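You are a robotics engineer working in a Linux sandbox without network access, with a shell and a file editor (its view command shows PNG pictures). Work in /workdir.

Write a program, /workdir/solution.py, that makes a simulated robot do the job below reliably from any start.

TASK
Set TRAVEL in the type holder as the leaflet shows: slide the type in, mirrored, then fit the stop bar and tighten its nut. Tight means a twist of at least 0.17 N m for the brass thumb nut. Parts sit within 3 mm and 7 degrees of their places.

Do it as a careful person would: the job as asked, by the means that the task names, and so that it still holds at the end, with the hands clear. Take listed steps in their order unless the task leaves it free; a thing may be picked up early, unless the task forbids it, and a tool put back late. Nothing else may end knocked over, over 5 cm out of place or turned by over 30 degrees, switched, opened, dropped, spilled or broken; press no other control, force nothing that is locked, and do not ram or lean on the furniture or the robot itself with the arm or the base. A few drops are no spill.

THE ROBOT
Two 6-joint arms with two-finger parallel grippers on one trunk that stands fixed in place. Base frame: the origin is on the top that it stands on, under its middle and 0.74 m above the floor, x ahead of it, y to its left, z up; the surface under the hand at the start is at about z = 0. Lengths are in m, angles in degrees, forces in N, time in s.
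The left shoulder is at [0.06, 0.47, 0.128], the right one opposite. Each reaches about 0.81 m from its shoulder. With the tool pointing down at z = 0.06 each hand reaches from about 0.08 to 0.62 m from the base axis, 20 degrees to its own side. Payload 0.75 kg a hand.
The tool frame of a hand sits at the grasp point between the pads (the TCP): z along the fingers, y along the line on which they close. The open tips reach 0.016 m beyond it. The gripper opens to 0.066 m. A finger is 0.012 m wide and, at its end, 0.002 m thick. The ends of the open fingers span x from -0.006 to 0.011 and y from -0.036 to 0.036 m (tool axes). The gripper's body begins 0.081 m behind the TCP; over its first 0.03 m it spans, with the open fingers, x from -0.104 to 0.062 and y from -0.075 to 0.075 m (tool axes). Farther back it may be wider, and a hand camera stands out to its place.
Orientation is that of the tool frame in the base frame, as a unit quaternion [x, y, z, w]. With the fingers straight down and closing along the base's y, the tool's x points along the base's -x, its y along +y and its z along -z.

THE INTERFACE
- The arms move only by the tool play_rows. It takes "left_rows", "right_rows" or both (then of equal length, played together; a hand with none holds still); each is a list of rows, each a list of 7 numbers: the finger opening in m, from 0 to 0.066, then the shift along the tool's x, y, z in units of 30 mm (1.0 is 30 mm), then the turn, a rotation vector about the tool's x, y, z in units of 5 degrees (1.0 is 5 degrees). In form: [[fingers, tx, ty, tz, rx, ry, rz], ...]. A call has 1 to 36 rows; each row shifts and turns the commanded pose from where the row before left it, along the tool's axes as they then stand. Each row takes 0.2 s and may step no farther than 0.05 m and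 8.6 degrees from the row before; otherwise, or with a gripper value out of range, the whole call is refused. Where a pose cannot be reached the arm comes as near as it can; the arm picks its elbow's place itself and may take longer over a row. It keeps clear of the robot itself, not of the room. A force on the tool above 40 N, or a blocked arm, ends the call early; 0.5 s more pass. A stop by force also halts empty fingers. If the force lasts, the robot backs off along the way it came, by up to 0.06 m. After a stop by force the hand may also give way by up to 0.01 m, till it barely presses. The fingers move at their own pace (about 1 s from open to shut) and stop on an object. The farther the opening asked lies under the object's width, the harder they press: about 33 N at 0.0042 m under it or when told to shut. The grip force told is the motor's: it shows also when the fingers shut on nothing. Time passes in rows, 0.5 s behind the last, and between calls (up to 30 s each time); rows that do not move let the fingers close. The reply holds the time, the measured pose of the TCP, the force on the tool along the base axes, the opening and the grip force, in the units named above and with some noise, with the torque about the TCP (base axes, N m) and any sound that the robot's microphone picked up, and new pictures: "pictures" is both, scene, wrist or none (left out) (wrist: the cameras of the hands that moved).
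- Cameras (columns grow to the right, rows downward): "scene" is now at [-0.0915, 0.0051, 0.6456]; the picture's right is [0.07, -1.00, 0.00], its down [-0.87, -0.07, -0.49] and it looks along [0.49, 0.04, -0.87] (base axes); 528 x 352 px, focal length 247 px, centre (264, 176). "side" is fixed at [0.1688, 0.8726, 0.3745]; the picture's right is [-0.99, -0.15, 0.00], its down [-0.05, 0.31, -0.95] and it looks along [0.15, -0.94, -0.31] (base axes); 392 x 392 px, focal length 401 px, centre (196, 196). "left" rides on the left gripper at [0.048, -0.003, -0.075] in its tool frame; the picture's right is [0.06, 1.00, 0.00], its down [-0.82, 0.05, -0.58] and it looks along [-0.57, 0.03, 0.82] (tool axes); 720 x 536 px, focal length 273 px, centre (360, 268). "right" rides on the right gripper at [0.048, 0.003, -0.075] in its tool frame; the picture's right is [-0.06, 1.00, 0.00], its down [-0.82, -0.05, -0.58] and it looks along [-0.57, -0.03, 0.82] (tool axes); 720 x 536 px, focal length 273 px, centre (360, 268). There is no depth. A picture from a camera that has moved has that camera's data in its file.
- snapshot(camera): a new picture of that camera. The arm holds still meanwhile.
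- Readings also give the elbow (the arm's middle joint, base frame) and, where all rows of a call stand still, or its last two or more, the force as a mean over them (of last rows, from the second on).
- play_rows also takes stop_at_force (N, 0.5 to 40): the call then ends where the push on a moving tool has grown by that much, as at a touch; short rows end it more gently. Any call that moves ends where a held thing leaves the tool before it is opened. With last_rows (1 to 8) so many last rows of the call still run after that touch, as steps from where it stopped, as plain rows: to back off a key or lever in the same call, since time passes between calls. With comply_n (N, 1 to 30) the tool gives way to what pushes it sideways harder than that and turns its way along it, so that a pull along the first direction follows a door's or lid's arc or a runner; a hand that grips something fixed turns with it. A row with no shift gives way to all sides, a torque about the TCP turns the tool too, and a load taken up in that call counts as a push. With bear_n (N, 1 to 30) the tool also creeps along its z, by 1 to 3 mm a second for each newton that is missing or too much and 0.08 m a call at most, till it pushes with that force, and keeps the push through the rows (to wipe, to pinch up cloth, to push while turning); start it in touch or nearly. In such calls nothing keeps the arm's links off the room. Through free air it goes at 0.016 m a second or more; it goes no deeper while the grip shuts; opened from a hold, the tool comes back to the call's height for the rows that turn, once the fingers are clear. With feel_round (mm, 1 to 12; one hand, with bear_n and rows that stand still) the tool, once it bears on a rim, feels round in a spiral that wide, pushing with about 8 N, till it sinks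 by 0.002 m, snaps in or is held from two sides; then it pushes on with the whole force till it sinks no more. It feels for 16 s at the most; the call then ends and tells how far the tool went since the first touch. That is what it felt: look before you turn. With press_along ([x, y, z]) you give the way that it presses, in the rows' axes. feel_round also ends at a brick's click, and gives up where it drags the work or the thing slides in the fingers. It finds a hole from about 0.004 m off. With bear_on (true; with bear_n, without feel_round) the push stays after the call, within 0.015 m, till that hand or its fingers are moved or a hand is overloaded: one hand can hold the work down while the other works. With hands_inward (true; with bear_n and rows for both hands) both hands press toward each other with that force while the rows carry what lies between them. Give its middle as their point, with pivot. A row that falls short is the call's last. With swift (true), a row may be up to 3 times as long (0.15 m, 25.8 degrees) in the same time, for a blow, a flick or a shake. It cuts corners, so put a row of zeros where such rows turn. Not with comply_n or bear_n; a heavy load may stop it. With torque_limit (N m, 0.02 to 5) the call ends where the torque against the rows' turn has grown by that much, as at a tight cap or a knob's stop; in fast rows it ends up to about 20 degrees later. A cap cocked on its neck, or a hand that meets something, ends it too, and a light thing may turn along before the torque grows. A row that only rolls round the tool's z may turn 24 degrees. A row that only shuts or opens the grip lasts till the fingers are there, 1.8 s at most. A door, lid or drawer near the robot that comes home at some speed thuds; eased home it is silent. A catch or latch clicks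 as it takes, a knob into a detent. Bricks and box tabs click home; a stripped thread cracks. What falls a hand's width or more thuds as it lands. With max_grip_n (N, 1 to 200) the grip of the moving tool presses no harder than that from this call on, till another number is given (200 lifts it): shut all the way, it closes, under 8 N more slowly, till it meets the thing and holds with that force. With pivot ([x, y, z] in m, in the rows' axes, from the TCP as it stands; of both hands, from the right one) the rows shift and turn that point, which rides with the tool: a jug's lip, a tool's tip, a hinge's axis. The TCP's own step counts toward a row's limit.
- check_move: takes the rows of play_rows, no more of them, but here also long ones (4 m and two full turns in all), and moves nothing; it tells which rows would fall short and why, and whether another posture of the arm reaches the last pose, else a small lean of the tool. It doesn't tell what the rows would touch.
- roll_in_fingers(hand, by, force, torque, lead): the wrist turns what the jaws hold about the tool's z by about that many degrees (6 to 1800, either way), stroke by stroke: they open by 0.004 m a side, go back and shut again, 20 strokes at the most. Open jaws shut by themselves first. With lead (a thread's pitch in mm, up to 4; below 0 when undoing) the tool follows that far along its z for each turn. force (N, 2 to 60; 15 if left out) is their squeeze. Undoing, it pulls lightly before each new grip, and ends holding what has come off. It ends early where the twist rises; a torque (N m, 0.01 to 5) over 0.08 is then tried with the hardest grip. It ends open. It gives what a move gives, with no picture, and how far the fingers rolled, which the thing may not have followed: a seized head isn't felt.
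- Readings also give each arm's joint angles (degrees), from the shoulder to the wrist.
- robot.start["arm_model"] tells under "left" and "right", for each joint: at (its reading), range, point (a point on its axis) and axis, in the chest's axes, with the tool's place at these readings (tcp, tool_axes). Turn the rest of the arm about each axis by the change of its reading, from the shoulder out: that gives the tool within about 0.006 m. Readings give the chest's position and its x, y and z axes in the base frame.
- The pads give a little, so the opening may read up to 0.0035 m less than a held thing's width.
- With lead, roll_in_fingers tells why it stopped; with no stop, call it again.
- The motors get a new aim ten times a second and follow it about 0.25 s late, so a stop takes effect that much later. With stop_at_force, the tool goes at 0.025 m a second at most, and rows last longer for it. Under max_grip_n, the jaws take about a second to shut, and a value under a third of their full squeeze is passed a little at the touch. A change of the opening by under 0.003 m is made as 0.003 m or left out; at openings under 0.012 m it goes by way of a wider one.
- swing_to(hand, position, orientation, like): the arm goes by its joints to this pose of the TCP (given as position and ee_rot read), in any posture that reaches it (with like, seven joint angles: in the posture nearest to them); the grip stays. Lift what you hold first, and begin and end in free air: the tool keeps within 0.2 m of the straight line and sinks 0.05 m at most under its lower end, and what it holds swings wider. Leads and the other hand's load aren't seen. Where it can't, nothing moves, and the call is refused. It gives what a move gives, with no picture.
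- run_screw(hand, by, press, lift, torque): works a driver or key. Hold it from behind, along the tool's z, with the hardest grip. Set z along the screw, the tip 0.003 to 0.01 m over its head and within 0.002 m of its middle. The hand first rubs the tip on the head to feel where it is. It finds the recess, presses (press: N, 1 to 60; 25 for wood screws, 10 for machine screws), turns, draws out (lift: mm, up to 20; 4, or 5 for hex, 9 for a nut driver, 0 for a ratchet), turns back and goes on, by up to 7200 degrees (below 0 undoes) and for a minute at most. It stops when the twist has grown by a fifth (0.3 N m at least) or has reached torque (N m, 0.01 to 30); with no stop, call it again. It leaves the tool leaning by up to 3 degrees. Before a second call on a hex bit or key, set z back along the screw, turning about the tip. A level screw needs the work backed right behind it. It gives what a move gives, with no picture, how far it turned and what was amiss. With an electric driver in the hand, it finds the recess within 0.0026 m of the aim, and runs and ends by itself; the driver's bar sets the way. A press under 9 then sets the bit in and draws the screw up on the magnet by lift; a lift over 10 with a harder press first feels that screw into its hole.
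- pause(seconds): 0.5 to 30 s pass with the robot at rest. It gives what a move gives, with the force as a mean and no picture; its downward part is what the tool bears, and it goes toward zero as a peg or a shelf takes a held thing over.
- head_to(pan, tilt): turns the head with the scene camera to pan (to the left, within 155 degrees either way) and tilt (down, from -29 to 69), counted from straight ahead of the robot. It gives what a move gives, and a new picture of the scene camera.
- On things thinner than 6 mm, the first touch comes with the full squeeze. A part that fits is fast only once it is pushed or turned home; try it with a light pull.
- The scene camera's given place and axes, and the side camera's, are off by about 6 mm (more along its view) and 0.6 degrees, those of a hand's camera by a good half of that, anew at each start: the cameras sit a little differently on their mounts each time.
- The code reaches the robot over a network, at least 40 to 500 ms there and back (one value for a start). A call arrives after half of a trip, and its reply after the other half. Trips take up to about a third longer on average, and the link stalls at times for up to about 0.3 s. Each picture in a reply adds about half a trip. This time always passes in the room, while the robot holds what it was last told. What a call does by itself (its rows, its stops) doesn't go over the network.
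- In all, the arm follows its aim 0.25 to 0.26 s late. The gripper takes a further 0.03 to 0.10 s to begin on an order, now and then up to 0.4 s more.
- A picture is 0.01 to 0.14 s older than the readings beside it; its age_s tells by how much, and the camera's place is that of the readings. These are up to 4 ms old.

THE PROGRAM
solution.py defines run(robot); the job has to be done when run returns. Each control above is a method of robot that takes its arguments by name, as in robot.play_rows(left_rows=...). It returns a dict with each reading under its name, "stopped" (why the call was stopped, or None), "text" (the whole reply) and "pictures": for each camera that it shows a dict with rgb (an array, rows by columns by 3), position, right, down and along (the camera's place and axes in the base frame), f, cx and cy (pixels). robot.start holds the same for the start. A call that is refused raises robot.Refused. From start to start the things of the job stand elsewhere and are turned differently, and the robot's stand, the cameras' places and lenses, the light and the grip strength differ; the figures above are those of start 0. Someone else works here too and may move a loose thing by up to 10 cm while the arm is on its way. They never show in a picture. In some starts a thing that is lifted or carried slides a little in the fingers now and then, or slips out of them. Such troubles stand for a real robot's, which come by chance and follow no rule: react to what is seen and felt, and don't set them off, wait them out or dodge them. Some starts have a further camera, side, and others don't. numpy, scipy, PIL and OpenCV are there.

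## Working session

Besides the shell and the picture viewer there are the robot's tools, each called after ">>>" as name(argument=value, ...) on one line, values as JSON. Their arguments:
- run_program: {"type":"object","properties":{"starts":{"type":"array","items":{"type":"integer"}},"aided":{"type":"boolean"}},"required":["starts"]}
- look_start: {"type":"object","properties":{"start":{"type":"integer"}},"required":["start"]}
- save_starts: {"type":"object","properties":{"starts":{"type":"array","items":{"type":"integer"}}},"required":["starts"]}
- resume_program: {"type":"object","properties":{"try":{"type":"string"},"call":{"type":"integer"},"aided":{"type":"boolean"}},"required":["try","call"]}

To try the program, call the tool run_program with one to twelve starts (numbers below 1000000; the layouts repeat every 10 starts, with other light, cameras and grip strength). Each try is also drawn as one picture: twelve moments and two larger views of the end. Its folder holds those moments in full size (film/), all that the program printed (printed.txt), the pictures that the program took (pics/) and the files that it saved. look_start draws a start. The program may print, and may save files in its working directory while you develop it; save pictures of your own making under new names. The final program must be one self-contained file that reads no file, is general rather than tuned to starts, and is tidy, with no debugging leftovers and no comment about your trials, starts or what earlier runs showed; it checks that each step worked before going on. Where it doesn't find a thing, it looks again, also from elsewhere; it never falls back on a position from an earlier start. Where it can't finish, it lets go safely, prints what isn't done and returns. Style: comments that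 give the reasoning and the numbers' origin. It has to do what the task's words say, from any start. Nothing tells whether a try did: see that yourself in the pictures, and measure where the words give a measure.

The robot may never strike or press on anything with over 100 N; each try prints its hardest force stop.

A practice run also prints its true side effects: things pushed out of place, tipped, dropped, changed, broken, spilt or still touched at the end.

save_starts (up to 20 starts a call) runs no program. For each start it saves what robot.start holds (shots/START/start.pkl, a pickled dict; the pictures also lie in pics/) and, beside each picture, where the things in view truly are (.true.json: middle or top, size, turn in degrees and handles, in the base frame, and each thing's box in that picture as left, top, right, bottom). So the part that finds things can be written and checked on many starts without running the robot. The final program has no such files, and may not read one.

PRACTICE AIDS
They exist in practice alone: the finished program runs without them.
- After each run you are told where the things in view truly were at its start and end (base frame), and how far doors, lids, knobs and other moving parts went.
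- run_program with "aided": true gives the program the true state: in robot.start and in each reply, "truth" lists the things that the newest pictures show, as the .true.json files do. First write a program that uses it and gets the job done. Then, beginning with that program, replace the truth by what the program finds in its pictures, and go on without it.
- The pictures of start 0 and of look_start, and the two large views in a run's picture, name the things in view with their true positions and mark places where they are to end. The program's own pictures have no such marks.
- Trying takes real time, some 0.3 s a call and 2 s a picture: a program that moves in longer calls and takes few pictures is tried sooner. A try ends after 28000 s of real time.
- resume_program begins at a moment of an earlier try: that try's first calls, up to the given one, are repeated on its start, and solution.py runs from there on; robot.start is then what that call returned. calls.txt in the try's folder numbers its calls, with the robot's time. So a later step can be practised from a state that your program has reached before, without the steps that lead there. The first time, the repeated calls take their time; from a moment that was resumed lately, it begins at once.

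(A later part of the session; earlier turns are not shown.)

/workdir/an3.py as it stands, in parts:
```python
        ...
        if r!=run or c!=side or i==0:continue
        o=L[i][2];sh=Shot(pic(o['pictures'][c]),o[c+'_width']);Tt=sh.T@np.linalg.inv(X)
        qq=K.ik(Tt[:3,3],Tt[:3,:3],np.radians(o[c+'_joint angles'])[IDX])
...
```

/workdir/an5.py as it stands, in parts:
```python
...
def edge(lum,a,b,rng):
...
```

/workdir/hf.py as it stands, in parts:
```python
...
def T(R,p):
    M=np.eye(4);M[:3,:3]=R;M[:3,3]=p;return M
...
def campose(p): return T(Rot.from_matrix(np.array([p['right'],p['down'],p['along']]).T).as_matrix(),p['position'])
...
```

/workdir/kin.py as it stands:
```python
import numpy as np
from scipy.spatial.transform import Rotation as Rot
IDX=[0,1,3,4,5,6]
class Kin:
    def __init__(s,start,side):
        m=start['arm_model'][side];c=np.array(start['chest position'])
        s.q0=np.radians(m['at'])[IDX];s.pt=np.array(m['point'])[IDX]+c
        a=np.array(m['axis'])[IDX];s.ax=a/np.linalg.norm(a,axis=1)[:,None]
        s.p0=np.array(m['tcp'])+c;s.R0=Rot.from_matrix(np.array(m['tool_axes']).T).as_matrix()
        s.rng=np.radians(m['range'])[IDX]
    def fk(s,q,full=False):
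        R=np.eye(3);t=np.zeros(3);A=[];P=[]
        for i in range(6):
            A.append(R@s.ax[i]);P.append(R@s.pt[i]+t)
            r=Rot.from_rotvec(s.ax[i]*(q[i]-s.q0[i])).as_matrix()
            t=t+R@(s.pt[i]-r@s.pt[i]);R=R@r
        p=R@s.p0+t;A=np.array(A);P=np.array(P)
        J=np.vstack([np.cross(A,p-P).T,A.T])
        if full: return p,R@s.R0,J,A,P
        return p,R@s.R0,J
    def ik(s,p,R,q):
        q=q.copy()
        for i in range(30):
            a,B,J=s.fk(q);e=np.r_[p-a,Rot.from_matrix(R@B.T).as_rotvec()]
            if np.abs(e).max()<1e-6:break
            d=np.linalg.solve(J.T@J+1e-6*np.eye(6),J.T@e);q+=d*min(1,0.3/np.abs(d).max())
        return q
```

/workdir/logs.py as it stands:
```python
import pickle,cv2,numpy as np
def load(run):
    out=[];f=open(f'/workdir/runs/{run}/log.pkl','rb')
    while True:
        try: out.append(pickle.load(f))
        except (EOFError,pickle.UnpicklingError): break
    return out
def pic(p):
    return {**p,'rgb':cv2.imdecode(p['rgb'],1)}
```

```bash
cd /workdir; cat > an6.py <<'E'
from hf import *
from logs import *
from kin import *
import pickle
np.set_printoptions(precision=2,suppress=True,linewidth=200)
for side in('left','right'):
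  Xs=[]
  for s in range(20):
    d=pickle.load(open(f'shots/{s}/start.pkl','rb'));p=d['pictures'][side]
    X=np.linalg.inv(T(Rot.from_quat(d[side+'_ee_rot']).as_matrix(),d[side+'_position']))@campose(p)
    Xs.append(np.r_[X[:3,3]*1000,Rot.from_matrix(X[:3,:3]).as_rotvec(degrees=True)])
  print(side,np.mean(Xs,0),np.std(Xs,0))
for run in('004_start0','004_start14'):
  L=load(run);K=Kin(L[0][2],'left')
  print('still right',np.std([o['right_position'] for n,k,o,t in L[20:120]],0)*1000, np.std([o['right_joint angles'] for n,k,o,t in L[20:120]],0))
  for side in ('left','right'):
    Xs=[np.linalg.inv(T(Rot.from_quat(o[side+'_ee_rot']).as_matrix(),o[side+'_position']))@campose(o['pictures'][side]) for n,k,o,t in L if side in o['pictures']]
    Xs=np.array([np.r_[X[:3,3]*1000,Rot.from_matrix(X[:3,:3]).as_rotvec(degrees=True)] for X in Xs]);print(side,Xs.mean(0),Xs.std(0))
  E=[]
  for i,(n,kw,o,tag) in enumerate(L[:89]):
    if i<5: continue
    q=np.radians(o['left_joint angles'])[IDX];qc=K.ik(tag[1],tag[2],q);E.append(np.degrees(q-qc))
  print(np.percentile(E,8,0),np.percentile(E,92,0))
E
python3 an6.py
```

```text
left [ 48.11  -2.92 -75.04 -28.09 -26.46  83.61] [0.38 0.45 0.15 0.05 0.06 0.08]
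right [ 47.93   2.86 -73.93 -26.87 -28.54  90.21] [0.43 0.35 0.5  0.06 0.09 0.06]
still right [0.05 0.04 0.08] [0. 0. 0. 0. 0. 0. 0.]
left [ 47.9   -2.88 -75.11 -28.09 -26.45  83.63] [0.33 0.29 0.17 0.06 0.06 0.05]
right [ 48.3    2.73 -74.21 -26.85 -28.56  90.19] [0.17 0.15 0.18 0.05 0.05 0.04]
[-0.51 -0.   -0.97 -0.28  0.25 -0.27] [ 0.24  1.61  0.36 -0.27  0.65  0.35]
still right [2.35 1.87 1.49] [0.3  0.23 0.   0.25 0.11 0.21 0.08]
left [ 48.08  -2.82 -75.05 -28.09 -26.47  83.69] [0.4  0.25 0.18 0.07 0.05 0.05]
right [ 47.86   3.1  -74.14 -26.77 -28.56  90.23] [0.22 0.2  0.11 0.06 0.05 0.05]
[-9.56 -5.48  2.46 -1.47  0.26  5.82] [-8.46 -3.87  3.83 -1.37  0.68  6.75]
```

```bash
cd /workdir; sed -e 's/Tt=sh.T@np.linalg.inv(X)/Tt=T(Rot.from_quat(o[c+"_ee_rot"]).as_matrix(),o[c+"_position"])/' an3.py > an3b.py; python3 an3b.py >/dev/null; python3 an4.py | tail -7;  sed -e 's/Tt=sh.T@np.linalg.inv(X)/Tt=T((sh.T@np.linalg.inv(X))[:3,:3],o[c+"_position"])/' an3.py > an3b.py; python3 an3b.py >/dev/null; python3 an4.py | tail -7; head -3 runs/004_start14/printed.txt; python3 -c "
from logs import *
L=load('004_start14')
print([l for l in L[2][2]['text'].split('\n') if 'reach' in l])"
```

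```text
3 0 med 0.32 off [ 0.66  0.25 -0.93 -2.39  2.07 -2.75] mount [-0.02 -0.07  0.02] [ 0.41 -2.12  1.28] sag [-0.   -0.16 -0.06  0.24  0.22 -0.  ] back [-0.02 -0.02 -0.01 -0.   -0.    0.  ] [ 2.14 -2.11 -3.97]
3 1 med 0.33 off [ 1.27 -0.12 -0.69 -3.54 -0.98 -2.18] mount [-0.22  0.3   0.02] [ 2.84 -0.52 -0.54] sag [-0.    1.04  1.62  3.95  0.29 -0.  ] back [-0.01  0.01 -0.   -0.02 -0.02  0.01] [-4.37 -1.8   1.5 ]
3 2 med 0.34 off [ 0.64 -0.43 -0.07 -1.78 -1.28 -1.58] mount [-0.3   0.03 -0.02] [ 1.71 -0.06  3.03] sag [-0.    0.23  1.18 -0.8   0.56  0.  ] back [-0.   -0.02 -0.03 -0.02  0.02 -0.04] [-2.68  0.63 -0.89]
{'z0': 12.9, 'z1': 21.07, 'yr': -66.95, 'a0': 9.95, 'yf': -54.67, 'a1': 5.29, 'yc': 110.79, 'hw': 27.19}
[(2, 0.2), (11, 0.5), (25, 0.2), (39, 0.4), (53, 0.4), (67, 0.2), (81, 0.4), (89, 0.6), (90, 0.4), (91, 0.2), (92, 0.2), (93, 0.3), (94, 0.3), (95, 0.3), (96, 0.4), (97, 0.3), (98, 0.2), (99, 0.2), (100, 0.2), (101, 0.4), (102, 0.3), (103, 3.5), (104, 0.3), (105, 0.2), (106, 0.5), (107, 0.2), (108, 0.3), (109, 0.2), (110, 0.2), (111, 0.6), (112, 0.4), (113, 0.6), (114, 0.2), (115, 0.4), (116, 0.1), (117, 0.3), (118, 0.2), (119, 0.5), (120, 0.3)]
[(2, 0.4), (11, 0.8), (25, 0.3), (39, 0.2), (53, 0.4), (67, 0.3), (81, 0.2), (89, 0.2), (90, 0.5), (91, 0.3), (92, 0.3), (93, 0.3), (94, 0.2), (95, 0.2), (96, 0.2), (98, 0.5), (99, 0.3), (100, 0.5), (102, 0.6), (103, 0.2), (104, 0.4), (105, 0.1), (106, 0.3), (107, 0.2), (108, 0.3), (109, 0.5), (110, 0.4), (111, 0.4), (113, 0.3), (114, 0.4), (115, 0.4), (117, 0.2), (118, 0.3), (119, 0.6), (120, 0.5)]
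[(139, 0.3), (140, 0.4), (141, 0.3), (142, 0.3), (143, 0.3), (144, 0.3), (146, 0.2), (148, 0.3), (149, 0.4), (150, 0.3), (151, 0.3), (152, 0.4), (153, 0.3)]
3 0 med 0.32 off [ 0.64  0.26 -0.93 -2.38  2.   -2.74] mount [-0.06 -0.06  0.02] [ 0.4  -2.16  1.15] sag [-0.   -0.23  0.28  0.01 -0.41  0.  ] back [-0.02 -0.02 -0.01 -0.   -0.    0.  ] [ 2.13 -2.26 -3.86]
3 1 med 0.32 off [ 1.2  -0.02 -0.68 -3.49 -0.97 -2.23] mount [-0.23  0.28  0.02] [ 2.84 -0.54 -0.91] sag [-0.    0.86  1.54  2.58 -0.06 -0.  ] back [-0.01  0.01 -0.02 -0.02 -0.02  0.03] [-4.68 -1.91  1.17]
3 2 med 0.33 off [ 0.65 -0.57 -0.08 -1.93 -0.98 -1.52] mount [-0.1  -0.07 -0.02] [ 2.5  -0.61  3.51] sag [ 0.    0.26  0.96 -0.55  0.28 -0.  ] back [-0.    0.   -0.01 -0.01  0.02 -0.03] [-3.41  1.56 -1.31]
{'z0': 12.86, 'z1': 21.07, 'yr': -66.95, 'a0': 9.93, 'yf': -54.65, 'a1': 5.29, 'yc': 110.78, 'hw': 27.19}
[(2, 0.2), (11, 0.5), (25, 0.2), (39, 0.5), (53, 0.3), (67, 0.3), (81, 0.3), (89, 0.4), (90, 0.4), (91, 0.2), (92, 0.2), (93, 0.3), (94, 0.3), (95, 0.2), (96, 0.4), (97, 0.3), (98, 0.2), (99, 0.3), (100, 0.2), (101, 0.4), (102, 0.3), (103, 3.5), (104, 0.2), (105, 0.2), (106, 0.5), (107, 0.2), (108, 0.3), (109, 0.3), (110, 0.2), (111, 0.5), (112, 0.4), (113, 0.5), (114, 0.1), (115, 0.5), (116, 0.2), (117, 0.2), (118, 0.3), (119, 0.5), (120, 0.4)]
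[(2, 0.4), (11, 0.7), (25, 0.2), (39, 0.2), (53, 0.4), (67, 0.3), (81, 0.2), (89, 0.2), (90, 0.4), (91, 0.4), (92, 0.3), (93, 0.2), (94, 0.2), (95, 0.3), (96, 0.2), (98, 0.4), (99, 0.2), (100, 0.3), (102, 0.4), (103, 0.1), (104, 0.3), (105, 0.1), (106, 0.3), (107, 0.2), (108, 0.2), (109, 0.4), (110, 0.3), (111, 0.5), (113, 0.3), (114, 0.3), (115, 0.4), (117, 0.3), (118, 0.3), (119, 0.5), (120, 0.5)]
[(139, 0.2), (140, 0.3), (141, 0.4), (142, 0.3), (143, 0.3), (144, 0.3), (146, 0.2), (148, 0.3), (149, 0.4), (150, 0.3), (151, 0.4), (152, 0.4), (153, 0.3)]
left cmd [0.33 0.2  0.2 ] err mm [ 0.   4.7 -2.4] rot [1.1 0.2 0.7] None [-2.1, 2.0, -1.4] 0.0659
left cmd [0.33 0.06 0.09] err mm [53.7 59.4 18.2] rot [ 0.6 -1.4 14.2] stopped in row 8 (left hand): the arm was blocked; the commanded pose is now the measured one [3.5, -3.5, -0.4] 0.0659
left cmd [0.332 0.06  0.09 ] err mm [51.9 59.6 20.1] rot [ 0.3 -1.6 14.4] None [0.7, -1.2, -0.4] 0.0659
['left hand out of reach, approached as far as the arm can: row 7 (row 7: the arm would meet the other arm; short by 0.019 m and 5.0 degrees)']
```

```bash
mkdir -p /workdir/src; cd /workdir/src; cat > 10_base.py <<'E'
import cv2
import numpy as np
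from scipy.ndimage import map_coordinates
from scipy.spatial.transform import Rotation


class Trouble(Exception):
    """A step did not work; the text says what was seen."""


# ---------------------------------------------------------------- geometry
# Poses are 4 x 4 matrices. Lengths are in mm and angles in degrees, except
# joint angles and rotation vectors, which are in radians.

inv = np.linalg.inv
norm = np.linalg.norm


def motion(shift=(0, 0, 0), turn=(0, 0, 0)):
    pose = np.eye(4)
    pose[:3, :3] = cv2.Rodrigues(np.array(turn, float))[0]
    pose[:3, 3] = shift
    return pose


def at(x=0.0, y=0.0, z=0.0, yaw=0.0):
    return motion((x, y, z), (0, 0, np.radians(yaw)))


def down(x=0.0, y=0.0, z=0.0, yaw=0.0, lean=0.0):
    """Fingertips at a point, pointing down and, by lean, forward along the yaw."""
    return at(x, y, z, yaw) @ motion(turn=(0, np.radians(180 - lean), 0))


def moved(pose, points):
    return np.asarray(points, float) @ pose[:3, :3].T + pose[:3, 3]


def turn_of(pose):
    return Rotation.from_matrix(pose[:3, :3]).as_rotvec()


def gap(pose, goal):
    """Shift and turn, along the base axes, that take pose to goal."""
    return np.r_[goal[:3, 3] - pose[:3, 3], turn_of(goal @ inv(pose))]


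def yaw_of(pose):
    """Heading, read off the y axis, which a leaning tool keeps level."""
    return np.degrees(np.arctan2(-pose[0, 1], pose[1, 1]))


def tilt_of(pose):
    return np.degrees(np.arccos(np.clip(pose[2, 2], -1, 1)))


def wrapped(angle, period=360):
    return (angle + period / 2) % period - period / 2


E
cat > 20_arm.py <<'E'
# -------------------------------------------------------------------- arms

TIP = 16.0          # the fingertips reach this far beyond the TCP
OPEN = 66.0
JOINTS = [0, 1, 3, 4, 5, 6]     # the third joint of the readings is a dummy

# What the readings do not show, and how large it may be: an offset of each joint,
# sag of four joints per mm of lever, a shift of the arm and the camera's seat.
OFFSET, SAG, SHIFT, SEAT = slice(0, 6), slice(6, 10), slice(10, 13), slice(13, 19)
SAGGING = [1, 2, 3, 4]
ERROR_SIGMA = np.r_[np.radians([1, 0.7, 1, 3, 3, 3]), [1.5e-5] * 4, [3] * 3,
                    [3] * 3, [np.radians(0.4)] * 3]

# The cameras' seats as the task gives them, moved from the TCP to the fingertips.
CAMERA_SEAT = {
    "left": motion((48, -3, -75 - TIP), np.radians([-28.09, -26.46, 83.61])),
    "right": motion((48, 3, -75 - TIP), np.radians([-26.87, -28.54, 90.21])),
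}

# A moving joint trails its aim by a friction lag around a sag. These are typical
# values from the readings; both are learnt anew while the arm moves.
TYPICAL_SAG = np.radians([0, 0.7, -0.2, 0, 0.3, 0])
TYPICAL_FRICTION = np.radians([0.35, 0.7, 0.5, 0.3, 0.25, 0.3])


class Arm:
    """One arm, steered by the true pose of the point between its fingertips."""

    def __init__(self, robot, side):
        self.robot, self.side = robot, side
        model = robot.start["arm_model"][side]
        chest = np.array(robot.start["chest position"])
        self.zero = np.radians(model["at"])[JOINTS]
        self.limits = np.radians(model["range"])[JOINTS]
        self.points = 1000 * (np.array(model["point"])[JOINTS] + chest)
        axes = np.array(model["axis"])[JOINTS]
        self.axes = axes / norm(axes, axis=1)[:, None]
        turn = Rotation.from_matrix(np.array(model["tool_axes"]).T).as_rotvec()
        self.zero_pose = motion(1000 * (model["tcp"] + chest), turn)
        self.error = np.zeros(len(ERROR_SIGMA))
        self.read(robot.start)
        self.aim = self.q.copy()
        self.opening = self.width
        self.way = np.zeros(6)      # the side of each joint's dead band that the aim is on
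        self.slack = np.c_[TYPICAL_SAG, TYPICAL_FRICTION]
        self.slack_doubt = np.tile(np.diag(np.radians([0.4, 0.25]) ** 2), (6, 1, 1))

    def chain(self, q):
        """TCP pose and Jacobian of the arm as drawn."""
        link, axes, points = np.eye(4), [], []
        for axis, point, angle in zip(self.axes, self.points, q - self.zero):
            axes.append(link[:3, :3] @ axis)
            points.append(moved(link, point))
            step = motion(turn=axis * angle)
            step[:3, 3] = point - step[:3, :3] @ point
            link = link @ step
        pose = link @ self.zero_pose
        return pose, np.vstack([np.cross(axes, pose[:3, 3] - np.array(points)).T, np.array(axes).T])

    def true_chain(self, q, error=None):
        """Fingertip pose and Jacobian with the hidden errors allowed for."""
        error = self.error if error is None else error
        bent = q + error[OFFSET]
        bent[SAGGING] -= error[SAG] * self.chain(q)[1][2, SAGGING]
        pose, jacobian = self.chain(bent)
        jacobian[:3] += np.cross(jacobian[3:].T, TIP * pose[:3, 2]).T
        return motion(error[SHIFT]) @ pose @ at(z=TIP), jacobian

    def seat(self, error=None):
        seat = (self.error if error is None else error)[SEAT]
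        return motion(seat[:3]) @ CAMERA_SEAT[self.side] @ motion(turn=seat[3:])

    @property
    def pose(self):
        return self.true_chain(self.q)[0]

    def solve(self, chain, goal, q):
        """Joint angles near q that bring chain to goal, or None."""
        weight = np.r_[1, 1, 1, 200, 200, 200]      # the hand is some 200 mm long
        for _ in range(40):
            pose, jacobian = chain(q)
            miss, jacobian = gap(pose, goal) * weight, jacobian * weight[:, None]
            if norm(miss) < 0.02:
                return q
            step = np.linalg.solve(jacobian.T @ jacobian + np.eye(6), jacobian.T @ miss)
            q = q + step * min(1, 0.3 / np.abs(step).max())
        return None

    def joints_for(self, goal, q=None):
        """Joint angles for a true pose, well inside the limits, or None."""
        q = self.solve(self.true_chain, goal, self.q if q is None else q)
        if q is None:
            return None
        q = np.r_[q[:5], wrapped(q[5], 2 * np.pi)]
        margin = np.radians([4, 4, 20, 4, 4, 4])    # a stretched elbow is soft and wayward
        return q if np.all((q > self.limits[:, 0] + margin) & (q < self.limits[:, 1] - margin)) else None

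    def read(self, reply):
        turn = Rotation.from_quat(reply[self.side + "_ee_rot"]).as_rotvec()
        pose = motion(1000 * np.array(reply[self.side + "_position"]), turn)
        coarse = np.radians(reply[self.side + "_joint angles"])[JOINTS]
        fine = self.solve(self.chain, pose, coarse)     # the pose is told with more digits
        self.q = coarse if fine is None else fine
        self.width = 1000 * reply[self.side + "_width"]
        self.reply = reply

    def learn_slack(self, before):
        """One Kalman step for the sag and friction of each joint that moved."""
        for j, (travel, lag) in enumerate(zip(self.q - before, self.q - self.aim)):
            sag, friction = self.slack[j]
            doubt = self.slack_doubt[j] + np.diag([(0.02 * travel) ** 2 + 1e-6, (0.004 * travel) ** 2])
            if abs(travel) > np.radians(0.15) or abs(lag - sag) > friction:
                seen = np.array([1, -np.sign(travel) if abs(travel) > np.radians(0.15) else np.sign(lag - sag)])
                gain = doubt @ seen / (seen @ doubt @ seen + np.radians(0.1) ** 2)
                self.slack[j] += gain * (lag - seen @ self.slack[j])
                self.slack[j, 1] = np.clip(self.slack[j, 1], np.radians(0.1), np.radians(2))
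                doubt = doubt - np.outer(gain, seen @ doubt)
            self.slack_doubt[j] = doubt

    def play(self, aims, rest=1, picture=False, **options):
        """Run through joint aims; the rows are the steps between their TCP poses."""
        opening = float(np.clip(self.opening, 0, OPEN)) / 1000
        rows, last = [], self.chain(self.aim)[0]
        for aim in aims:
            pose = self.chain(aim)[0]
            step = inv(last) @ pose
            rows.append([opening, *(step[:3, 3] / 30).tolist(), *(np.degrees(turn_of(step)) / 5).tolist()])
            last = pose
        rows += [[opening, 0, 0, 0, 0, 0, 0]] * rest
        for first in range(0, len(rows), 36):
            pictures = "wrist" if picture and first + 36 >= len(rows) else "none"
            self.read(self.robot.play_rows(**{self.side + "_rows": rows[first:first + 36]},
                                           pictures=pictures, **options))
            if self.reply["stopped"] or "out of reach" in self.reply["text"]:
                self.aim, self.way = self.q.copy(), np.zeros(6)
                return False
        if len(aims):
            self.aim = aims[-1]
        return True

    def plan(self, start, goal, q, pace):
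        """Joint angles along a straight line that eases in and out, or None."""
        def heading(pose):
            # The wrist cannot roll through the direction that faces the shoulder.
            away = np.degrees(np.arctan2(*(pose[1::-1, 3] - self.points[0, 1::-1])))
            return away + wrapped(yaw_of(pose) - away)

        yaws = heading(start), heading(goal)
        first, last = (motion(turn=turn_of(at(yaw=-yaw) @ pose)) for yaw, pose in zip(yaws, (start, goal)))
        tilt = turn_of(inv(first) @ last)
        shift = goal[:3, 3] - start[:3, 3]
        # Easing makes the middle rows 1.57 times the mean; 8.6 degrees a row is the limit.
        count = int(max(norm(shift) / pace, np.hypot(yaws[1] - yaws[0], np.degrees(norm(tilt))) / 4.5)) + 1
        path = []
        for part in (1 - np.cos(np.pi * np.arange(1, count + 1) / count)) / 2:
            pose = at(*(start[:3, 3] + part * shift), yaws[0] + part * (yaws[1] - yaws[0]))
            q = self.joints_for(pose @ first @ motion(turn=part * tilt), q)
            if q is None:
                return None
            path.append(q)
        return path

    def move(self, *goals, pace=20, touching=False, **options):
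        """Go through true poses, at a mean of pace mm a row. Each joint's aim leads by its
        lag, so that the hand follows the line even where a joint turns back."""
        start, path = self.pose, [self.q]
        for goal in goals:
            leg = self.plan(start, goal, path[-1], pace)
            if leg is None:
                raise Trouble("the %s hand cannot reach %s" % (self.side, np.round(goal[:3, 3])))
            start, path = goal, path + leg
        aims, held, way = [], self.q.copy(), self.way.copy()
        for q in path[1:]:
            moves = np.abs(q - held) > np.radians(0.03)
            way[moves], held[moves] = np.sign(q - held)[moves], q[moves]
            aims.append(held - self.slack[:, 0] + way * self.slack[:, 1])
        before, self.way = self.q, way
        if not self.play(aims, **options):
            raise Trouble("the %s arm was stopped: %s" % (self.side, self.reply["stopped"] or "out of reach"))
        if not touching:
            self.learn_slack(before)

    def settle(self, goal, within=0.5, tries=5):
        """Correct until the fingertips are that near to goal; tells how near they got."""
        for _ in range(tries):
            miss = gap(self.pose, goal)
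            if norm(miss[:3]) < within and np.degrees(norm(miss[3:])) < 0.3 + within / 2:
                break
            self.move(goal, pace=2, rest=0)
        return norm(gap(self.pose, goal)[:3])

    def set_fingers(self, opening, rest=4, **options):
        self.opening = opening
        self.play([], rest=rest, **options)

    def look(self):
        if self.side not in self.reply["pictures"]:
            self.read(self.robot.snapshot(camera=self.side))
        return Shot(self)


E
cat > 30_edges.py <<'E'
# ---------------------------------------------------------------- pictures

WARM, LIGHT = 0, 1      # the two layers of a shot in which edges are sought


class Shot:
    """A hand camera's picture with the arm's state at that time."""

    def __init__(self, arm):
        picture = arm.reply["pictures"][arm.side]
        self.arm, self.q, self.width, self.rgb = arm, arm.q, arm.width, picture["rgb"]
        self.focal = picture["f"]
        self.centre = np.array([picture["cx"], picture["cy"]]) - 0.5
        self.size = np.array(self.rgb.shape[1::-1])
        soft = cv2.GaussianBlur(self.rgb.astype(np.float32), (0, 0), 0.7)
        red, blue = soft[..., 0], soft[..., 2]
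        # Both layers are ratios, so that they change little with light and shade.
        self.layers = [(red - blue) / (red + blue + 16), np.log(soft.mean(2) + 8)]
        self.hidden = np.zeros(red.shape, np.uint8)
        for side in (-1, 1):
            self.hide(FINGER_BULK * (1, side, 1) + (0, side * self.width / 2, 0), inv(arm.seat()))

    def camera(self, error=None):
        return self.arm.true_chain(self.q, error)[0] @ self.arm.seat(error)

    def project(self, points):
        return points[..., :2] / np.maximum(points[..., 2:], 1) * self.focal + self.centre

    def hide(self, corners, to_camera):
        hull = cv2.convexHull(np.int32(self.project(moved(to_camera, corners))))
        cv2.fillConvexPoly(self.hidden, hull, 1)

    def pixel(self, image, uv):
        uv = np.clip(np.rint(uv), 0, self.size - 1).astype(int)
        return image[uv[..., 1], uv[..., 0]]

    def shows(self, uv, fingers=False):
        inside = np.all((uv > 3) & (uv < self.size - 4), axis=-1)
        return inside if fingers else inside & (self.pixel(self.hidden, uv) == 0)

    def sample(self, layer, uv):
        return map_coordinates(self.layers[layer], [uv[..., 1], uv[..., 0]], order=1, mode="nearest")


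class Outline:
    """Points along the edges of a thing. Each has the edge's direction, the way out of the
    face that it bounds, and how much each layer is expected to rise that way. Where both
    rises are 0, a step of the brightness either way counts."""

    def __init__(self, on_fingers=False):
        self.table = np.zeros((0, 11))
        self.on_fingers = on_fingers

    points = property(lambda self: self.table[:, :3])
    along = property(lambda self: self.table[:, 3:6])
    out = property(lambda self: self.table[:, 6:9])
    rise = property(lambda self: self.table[:, 9:])

    def line(self, start, end, out, rise, spacing):
        start, run = np.array(start, float), np.subtract(end, start)
        count = max(1, round(norm(run) / spacing))
        points = start + (0.05 + 0.9 * (np.arange(count)[:, None] + 0.5) / count) * run
        rest = np.tile(np.r_[run / norm(run), out, rise], (count, 1))
        self.table = np.vstack([self.table, np.c_[points, rest]])
        return self

    def path(self, corners, z, rise, spacing):
        """Level edges through corners, with their face on the left."""
        for (x0, y0), (x1, y1) in zip(corners, corners[1:]):
            out = np.array([y1 - y0, x0 - x1, 0]) / np.hypot(y1 - y0, x1 - x0)
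            self.line((x0, y0, z), (x1, y1, z), out, rise, spacing)
        return self


def seen_edges(shot, outline, to_camera):
    """Pixels of an outline's points, their outward directions, and which are in view."""
    points = moved(to_camera, outline.points)
    uv = shot.project(points)
    along = shot.project(points + 0.1 * outline.along @ to_camera[:3, :3].T) - uv
    out = shot.project(points + 0.1 * outline.out @ to_camera[:3, :3].T) - uv
    across = along[:, ::-1] * (1, -1) / (norm(along, axis=1)[:, None] + 1e-9)
    across *= np.sign((across * out).sum(1))[:, None]
    return uv, across, shot.shows(uv, outline.on_fingers) & (points[:, 2] > 20)


def find_edges(shot, outline, to_camera, reach):
    """Seeks each edge up to reach pixels to either side of where it is expected. Gives the
    points for which one was found, the pixel found and the direction across the edge."""
    uv, across, shown = seen_edges(shot, outline, to_camera)
    offsets = np.arange(-reach - 0.5, reach + 0.6, 0.5)
    grid = (uv[:, None, None] + offsets[:, None, None] * across[:, None, None]
            + np.array([-1, 0, 1])[:, None] * (across[:, ::-1] * (1, -1))[:, None, None])
    warm, light = (2 * np.gradient(shot.sample(layer, grid).mean(2), axis=1) for layer in (WARM, LIGHT))
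    signed = outline.rise.any(1)
    slope = np.where(signed[:, None], warm * outline.rise[:, :1] + light * outline.rise[:, 1:], np.abs(light))
    index = np.arange(len(uv))
    peak = slope[:, 1:-1].argmax(1) + 1
    before, top, after = (slope[index, peak + k] for k in (-1, 0, 1))
    offset = offsets[peak] + 0.25 * (before - after) / np.minimum(before - 2 * top + after, -1e-9)
    # Grain and the wood's figure give slopes of about 0.01 a pixel.
    found = shown & (top > 0.02) & (top >= before) & (top >= after) & (signed | (reach < 4))
    return index[found], (uv + offset[:, None] * across)[found], across[found], shown


def contrast(shot, outline, to_camera, shifts, step=3):
    """How well an outline fits at each of some shifts (camera axes), from -1 to 1."""
    _, across, _ = seen_edges(shot, outline, to_camera)
    signed = outline.rise.any(1)
    uv = shot.project(moved(to_camera, outline.points[signed]) + shifts[:, None])
    inner, outer = uv - step * across[signed], uv + step * across[signed]
    rise = sum((shot.pixel(layer, outer) - shot.pixel(layer, inner)) * outline.rise[signed, k]
               for k, layer in enumerate(shot.layers))
    shown = shot.shows(inner, outline.on_fingers) & shot.shows(outer, outline.on_fingers)
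    return ((np.clip(rise / 0.15, -1, 1) - 0.3) * shown).mean(1)


def fit(views, start, sigma, reaches=(6, 3, 2, 2), prior=None):
    """Adjusts numbers so that outlines lie on their edges. A view is (shot, outline, place),
    where place(numbers) is the pose from the outline to the camera. The numbers are
    expected within sigma of prior. Gives them and, for each view, the share of the points
    in view that have an edge within a pixel, and how many those are."""
    numbers = np.array(start, float)
    prior = numbers.copy() if prior is None else prior
    for reach in reaches:
        edges = [find_edges(shot, outline, place(numbers), reach) for shot, outline, place in views]

        def misses(values):
            return [((shot.project(moved(place(values), outline.points[index])) - uv) * across).sum(1)
                    for (shot, outline, place), (index, uv, across, _) in zip(views, edges)]

        miss = np.concatenate(misses(numbers))
        slopes = np.array([np.concatenate(misses(numbers + 0.01 * nudge)) - miss
                           for nudge in np.diag(sigma)]).T / 0.01
        step = np.zeros(len(sigma))
        for _ in range(4):      # Cauchy weights keep wrong edges from pulling
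            weighted = slopes.T / (1 + ((miss + slopes @ step) / (reach / 3)) ** 2)
            step = -np.linalg.solve(weighted @ slopes + np.eye(len(sigma)),
                                    weighted @ miss + (numbers - prior) / sigma)
        numbers += step * sigma
    near = [int((np.abs(miss) < 1).sum()) for miss in misses(numbers)]
    return numbers, [(count / max(1, edge[3].sum()), count) for count, edge in zip(near, edges)]


def top_view(shot, centre, half, z, scale):
    """The shot as seen from above on the level z, half mm around centre at scale mm a pixel.
    Gives the two layers, where they are valid, and the base x and y of the rows and columns."""
    xs, ys = (c + np.arange(-h, h + 0.01, scale) for c, h in zip(centre, np.broadcast_to(half, 2)))
    grid = np.stack(np.meshgrid(xs, ys, [z], indexing="ij"), -1)[:, :, 0]
    points = moved(inv(shot.camera()), grid)
    uv = shot.project(points).astype(np.float32)
    layers = [cv2.remap(layer, uv, None, cv2.INTER_LINEAR, borderMode=cv2.BORDER_REPLICATE)
              for layer in shot.layers]
    return layers, shot.shows(uv) & (points[..., 2] > 20), xs, ys


E
cat > 40_models.py <<'E'
# ------------------------------------------------------- fingers and holder
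# All sizes below were measured in hand camera pictures from several sides.

# A finger, from the middle of its tip's inner edge (tool axes, y outward): 12 mm wide
# at the tip, it grows wider and thicker toward the hand.
FINGER = dict(half=5.8, thick=1.2, wider=0.33, thicker=0.42)
# What hides the room in the picture, with a margin for the camera's seat.
FINGER_BULK = np.array([(9, -2, 3), (9, 5, 3), (-9, -2, 3), (-28, -2, -60), (28, -2, -45),
                        (28, 26, -45), (30, 60, -55), (-10, 60, -75)], float)


def finger_outline(width):
    half, thick, wider, thicker = FINGER.values()
    outline, rise = Outline(on_fingers=True), (0, 0.3)
    for side in (-1, 1):
        def point(x, y, height):
            return x, side * (width / 2 + y), -height
        outline.line(point(half, 0, 0), point(-half, 0, 0), (0, 0, 1), rise, 1)
        outline.line(point(-half, 0, 0), point(-half - 30 * wider, 0, 30), (-1, 0, 0), rise, 2)
        outline.line(point(half, thick, 0), point(half + 25 * wider, thick + 25 * thicker, 25), (0, side, 0), rise, 1.5)
    return outline


# The holder's frame: its middle on the table, y along the channel to the closed end.
HOLDER_HALF = 27.1, 121.0
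LANDING, RAILS = 13.0, 21.0     # heights of the channel's floor and of the rails beside it
MOUTH_Y, THROAT_Y, END_Y = -67.0, -54.8, 111.0
MOUTH_HALF, SLOT_HALF = 10.0, 5.3
POST_X, POST_Y = 19.0, -43.0    # the pin is at -x, the stud at +x
STUD_TOP = 40.0


def holder_outline():
    x, y = HOLDER_HALF
    outline, to_wood = Outline(), (1, 0)
    outline.path([(-x, MOUTH_Y - 6), (-x, -y), (x, -y), (x, MOUTH_Y - 6)], LANDING, to_wood, 2.5)
    outline.path([(x, MOUTH_Y), (x, y), (-x, y), (-x, MOUTH_Y)], RAILS, to_wood, 3)
    rail = [(x, MOUTH_Y), (MOUTH_HALF, MOUTH_Y), (SLOT_HALF, THROAT_Y), (SLOT_HALF, END_Y)]
    return outline.path(rail + [(-u, v) for u, v in rail[::-1]], RAILS, (0, 0), 3)


HOLDER = holder_outline()


def spot_holder(shot):
    """The pose of the grey bar on the wood that has the holder's size, roughly, or None."""
    scale = 3.0
    (warm, light), valid, xs, ys = top_view(shot, (300, 100), (210, 420), RAILS - 4, scale)
    wood = np.median(warm[valid])
    steel = (warm < 0.5 * wood) & (light > np.median(light[valid]) - 1.0)   # the trays' felt is dark
    field = np.where(valid, np.where(steel, 1, -1), 0).astype(np.float32)
    x, y = np.meshgrid(*[np.arange(-50, 51) * scale] * 2, indexing="ij")
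    best = 0.55, None
    for yaw in range(-60, 61, 3):
        across, along, _ = np.abs(moved(at(yaw=-yaw), np.stack([x, y, 0 * x], -1))).T.transpose(0, 2, 1)
        inside = (across < HOLDER_HALF[0]) & (along < HOLDER_HALF[1])
        around = (across < HOLDER_HALF[0] + 20) & (along < HOLDER_HALF[1] + 20) & ~inside
        kernel = (inside / inside.sum() - around / around.sum()) / 2
        score = cv2.filter2D(field, -1, kernel.astype(np.float32), borderType=cv2.BORDER_CONSTANT)
        row, column = np.unravel_index(score.argmax(), score.shape)
        if score[row, column] > best[0]:
            best = score[row, column], at(xs[row], ys[column], 0, yaw)
    return best[1]


def nudged(pose, numbers):
    return pose @ motion(numbers[:3], numbers[3:])


def match_holder(shot, holder, span, turn):
    """The holder's pose in the camera, sought within span mm and turn degrees of holder."""
    to_camera, best = inv(shot.camera()), (-1, None)
    steps = np.arange(-span, span + 0.1, 1.5)
    shifts = np.stack(np.meshgrid(steps, steps, [0]), -1).reshape(-1, 3)
    for yaw in np.arange(-turn, turn + 0.1, 1):
        pose = holder @ at(yaw=yaw)
        scores = contrast(shot, HOLDER, to_camera @ pose, shifts @ to_camera[:3, :3].T)
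        if scores.max() > best[0]:
            best = scores.max(), to_camera @ motion(shifts[scores.argmax()]) @ pose
    numbers, [(share, count)] = fit([(shot, HOLDER, lambda n: nudged(best[1], n))], np.zeros(6),
                                    np.r_[8, 8, 8, np.radians([2, 2, 2])], (10, 6, 3, 2))
    return nudged(best[1], numbers), share, count


def match_fingers(shot):
    """The shift of the camera's seat that puts the fingertips where the shot has them."""
    arm, steps = shot.arm, np.arange(-9, 9.1, 0.5)
    shifts = np.stack(np.meshgrid(steps, steps, np.arange(-8, 8.1, 2)), -1).reshape(-1, 3)
    to_camera = inv(CAMERA_SEAT[arm.side])
    scores = contrast(shot, finger_outline(shot.width), to_camera, shifts, step=2)
    return -CAMERA_SEAT[arm.side][:3, :3] @ shifts[scores.argmax()]


def calibrate(arm, sights, holder, free_holder):
    """Finds the arm's hidden errors from sights of the holder: (shot, pose in the camera).
    The first arm to be calibrated also settles where the holder is."""
    sigma = np.r_[ERROR_SIGMA, np.array([20, 20, np.radians(5)]) * (1 if free_holder else 1e-4)]
    count = len(ERROR_SIGMA)

    def holder_at(numbers):
        return holder @ motion((*numbers[count:-1], 0), (0, 0, numbers[-1]))

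    def place(shot):
        return lambda numbers: inv(shot.camera(numbers[:count])) @ holder_at(numbers)

    # First agree with the separate sights, by the pixels of the holder's outline...
    numbers = np.r_[arm.error, 0, 0, 0]
    seat = arm.error[SEAT][:3].copy()
    marks = [HOLDER.points[seen_edges(shot, HOLDER, pose)[2]][::10] for shot, pose in sights]

    def misses(values):
        pixels = [shot.project(moved(place(shot)(values), points)) - shot.project(moved(pose, points))
                  for (shot, pose), points in zip(sights, marks)]
        return np.concatenate([np.ravel(p) / 3 for p in pixels] + [(values[SEAT][:3] - seat) / 0.5, values / sigma])

    for _ in range(4):
        miss = misses(numbers)
        slopes = np.array([misses(numbers + 0.01 * nudge) - miss for nudge in np.diag(sigma)]).T / 0.01
        step = np.zeros(len(sigma))
        for _ in range(5):
            weighted = slopes.T / (1 + ((miss + slopes @ step) / 2) ** 2)
            step = -np.linalg.solve(weighted @ slopes, weighted @ miss)
        numbers += step * sigma
    # ...then lay the holder's and the fingers' edges on all pictures at once.
    views = [(shot, HOLDER, place(shot)) for shot, _ in sights]
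    views += [(shot, finger_outline(shot.width), lambda n: inv(arm.seat(n[:count]))) for shot, _ in sights]
    numbers, quality = fit(views, numbers, sigma, (5, 3, 2, 2), prior=np.zeros(len(sigma)))
    arm.error = numbers[:count]
    return holder_at(numbers), [share for share, _ in quality]


E
cd ..; cat > fakearm.py <<'E'
import importlib,sys,glob,pickle,types
import numpy as np
from logs import load,pic
np.set_printoptions(precision=2,suppress=True,linewidth=200)
def lib():
    src=''.join(open(f).read() for f in sorted(glob.glob('/workdir/src/*.py')))
    open('/workdir/lib_tmp.py','w').write(src)
    import lib_tmp;return lib_tmp
S=lib()
def mkarm(start,side):
    return S.Arm(types.SimpleNamespace(start=start),side)
def shot(arm,o):
    o=dict(o);p=o['pictures'][arm.side]
    o['pictures']={arm.side:pic(p) if p['rgb'].ndim<3 else p};arm.read(o);return S.Shot(arm)
def draw(sh,items,box=None,k=1,gamma=1):
    import cv2
    im=(255*(sh.rgb[...,::-1]/255.)**gamma).astype(np.uint8);x0,y0=0,0
    if box is not None: x0,y0,x1,y1=[int(v) for v in box];im=cv2.copyMakeBorder(im,200,200,200,200,0)[y0+200:y1+200,x0+200:x1+200]
    im=cv2.resize(im,None,fx=k,fy=k,interpolation=cv2.INTER_CUBIC)
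    for P,M in items:
        for u in sh.project(S.moved(M,P)):
            cv2.circle(im,tuple(np.int32(((u-[x0,y0]+.5)*k-.5)*16)),16 if k>1 else 10,(255,0,255),-1,cv2.LINE_AA,4)
    return im
E
cat > t1.py <<'E'
from fakearm import *
import cv2
from scipy.optimize import least_squares
D=[]
for s in range(20):
  d=pickle.load(open(f'shots/{s}/start.pkl','rb'))
  for side in('left','right'):
    a=mkarm(d,side);D.append((a,shot(a,d)))
L=load('004_start14')
extra=[]
for side,ii in(('left',(128,130,131,132,133)),('right',(152,153,154,155,156))):
    a=mkarm(L[0][2],side);extra.append((a,[shot(a,L[i][2]) for i in ii]))
G=[(a,[s]) for a,s in D]+extra
for a,ss in G: a.error[S.SEAT][:3]=S.match_fingers(ss[0])
for it in range(6):
    for a,ss in G:
        f=lambda n:S.inv(a.seat(np.r_[np.zeros(13),n]))
        n,q=S.fit([(s,S.finger_outline(s.width),f) for s in ss],a.error[S.SEAT],S.ERROR_SIGMA[S.SEAT],(8,5,3) if it<2 else (3,2),prior=np.zeros(6))
        a.error[S.SEAT]=n;a.qq=q[0]
    E=[[S.find_edges(s,S.finger_outline(s.width),S.inv(a.seat()),[8,6,4,3,3,3][it]) for s in ss] for a,ss in G]
    keys=list(S.FINGER);npt=len(S.finger_outline(66).points)
    def res(x):
        S.FINGER.update(zip(keys,x[:4]));r=[]
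        for k,((a,ss),ee) in enumerate(zip(G,E)):
            M=S.inv(a.seat(np.r_[np.zeros(13),a.error[S.SEAT]+np.r_[x[4:7],0,0,0]]))
            for s,(i,uv,n,_) in zip(ss,ee):
                P=S.finger_outline(s.width).points
                if len(P)!=npt: P=np.resize(P,(npt,3))
                r.append(((s.project(S.moved(M,P[i]))-uv)*n).sum(1))
        return np.concatenate(r)
    x=least_squares(res,np.r_[list(S.FINGER.values()),0,0,0],loss='soft_l1',f_scale=.5,max_nfev=8);res(x.x)
    for a,ss in G:a.error[S.SEAT][:3]+=x.x[4:]
    Z=np.array([a.error[S.SEAT] for a,ss in G]);Z[:,3:]=np.degrees(Z[:,3:])
    print(x.x,np.median(np.abs(x.fun)),'mean',Z.mean(0),'sd',Z.std(0),np.median([a.qq[0] for a,ss in G]))
print(Z[0:40:2].mean(0),Z[1:40:2].mean(0),Z[-2:])
a,ss=G[-2]
im=[draw(s,[(S.finger_outline(s.width).points,S.inv(a.seat()))],(160,180,560,330),3,.5) for s in (ss[0],ss[3])]
cv2.imwrite('v/a.png',np.vstack(im+[cv2.resize(np.hstack([np.where(s.hidden[...,None],s.rgb//2+np.uint8([0,0,100]),s.rgb)[...,::-1] for s in (ss[0],ss[3])]),(1200,446))]))
E
time python3 t1.py
```

```text
[ 5.97  1.25  0.25  0.55 -0.28  0.01 -0.07] 1.0794282721349118 mean [-0.89  0.46  0.87 -0.58 -0.03  0.08] sd [3.51 2.23 4.09 0.8  0.13 0.22] 0.3404255319148936
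[ 6.1   1.29  0.21  0.58 -0.23 -0.01 -0.05] 0.523818164578542 mean [-0.66  0.45  0.76 -0.78 -0.04  0.15] sd [3.33 2.24 3.93 0.65 0.18 0.37] 0.4148936170212766
[ 6.13  1.3   0.2   0.58 -0.03  0.   -0.01] 0.3498828858875341 mean [-0.95  0.42  0.38 -0.53 -0.04  0.16] sd [3.02 2.16 3.81 0.36 0.13 0.41] 0.5425531914893617
[ 6.13  1.3   0.2   0.57 -0.    0.   -0.  ] 0.2776738207321969 mean [-1.01  0.4   0.32 -0.51 -0.03  0.16] sd [2.98 2.16 3.82 0.31 0.14 0.43] 0.6063829787234043
[ 6.13  1.3   0.2   0.57 -0.    0.    0.  ] 0.27677185224368467 mean [-1.06  0.39  0.3  -0.5  -0.03  0.16] sd [2.96 2.16 3.8  0.3  0.15 0.43] 0.6170212765957447
[ 6.13  1.3   0.2   0.57 -0.    0.    0.  ] 0.2750942849655274 mean [-1.07  0.39  0.29 -0.49 -0.03  0.16] sd [2.96 2.16 3.8  0.29 0.15 0.43] 0.6170212765957447
[-0.57  0.83 -0.15 -0.48 -0.04  0.14] [-1.95  0.1   0.53 -0.41 -0.05  0.21] [[ 2.83 -0.27 -1.15 -1.43  0.08 -0.18]
 [ 2.69 -1.6   5.9  -1.55  0.36  0.02]]
real	0m12.435s
user	0m12.519s
sys	0m0.846s
```

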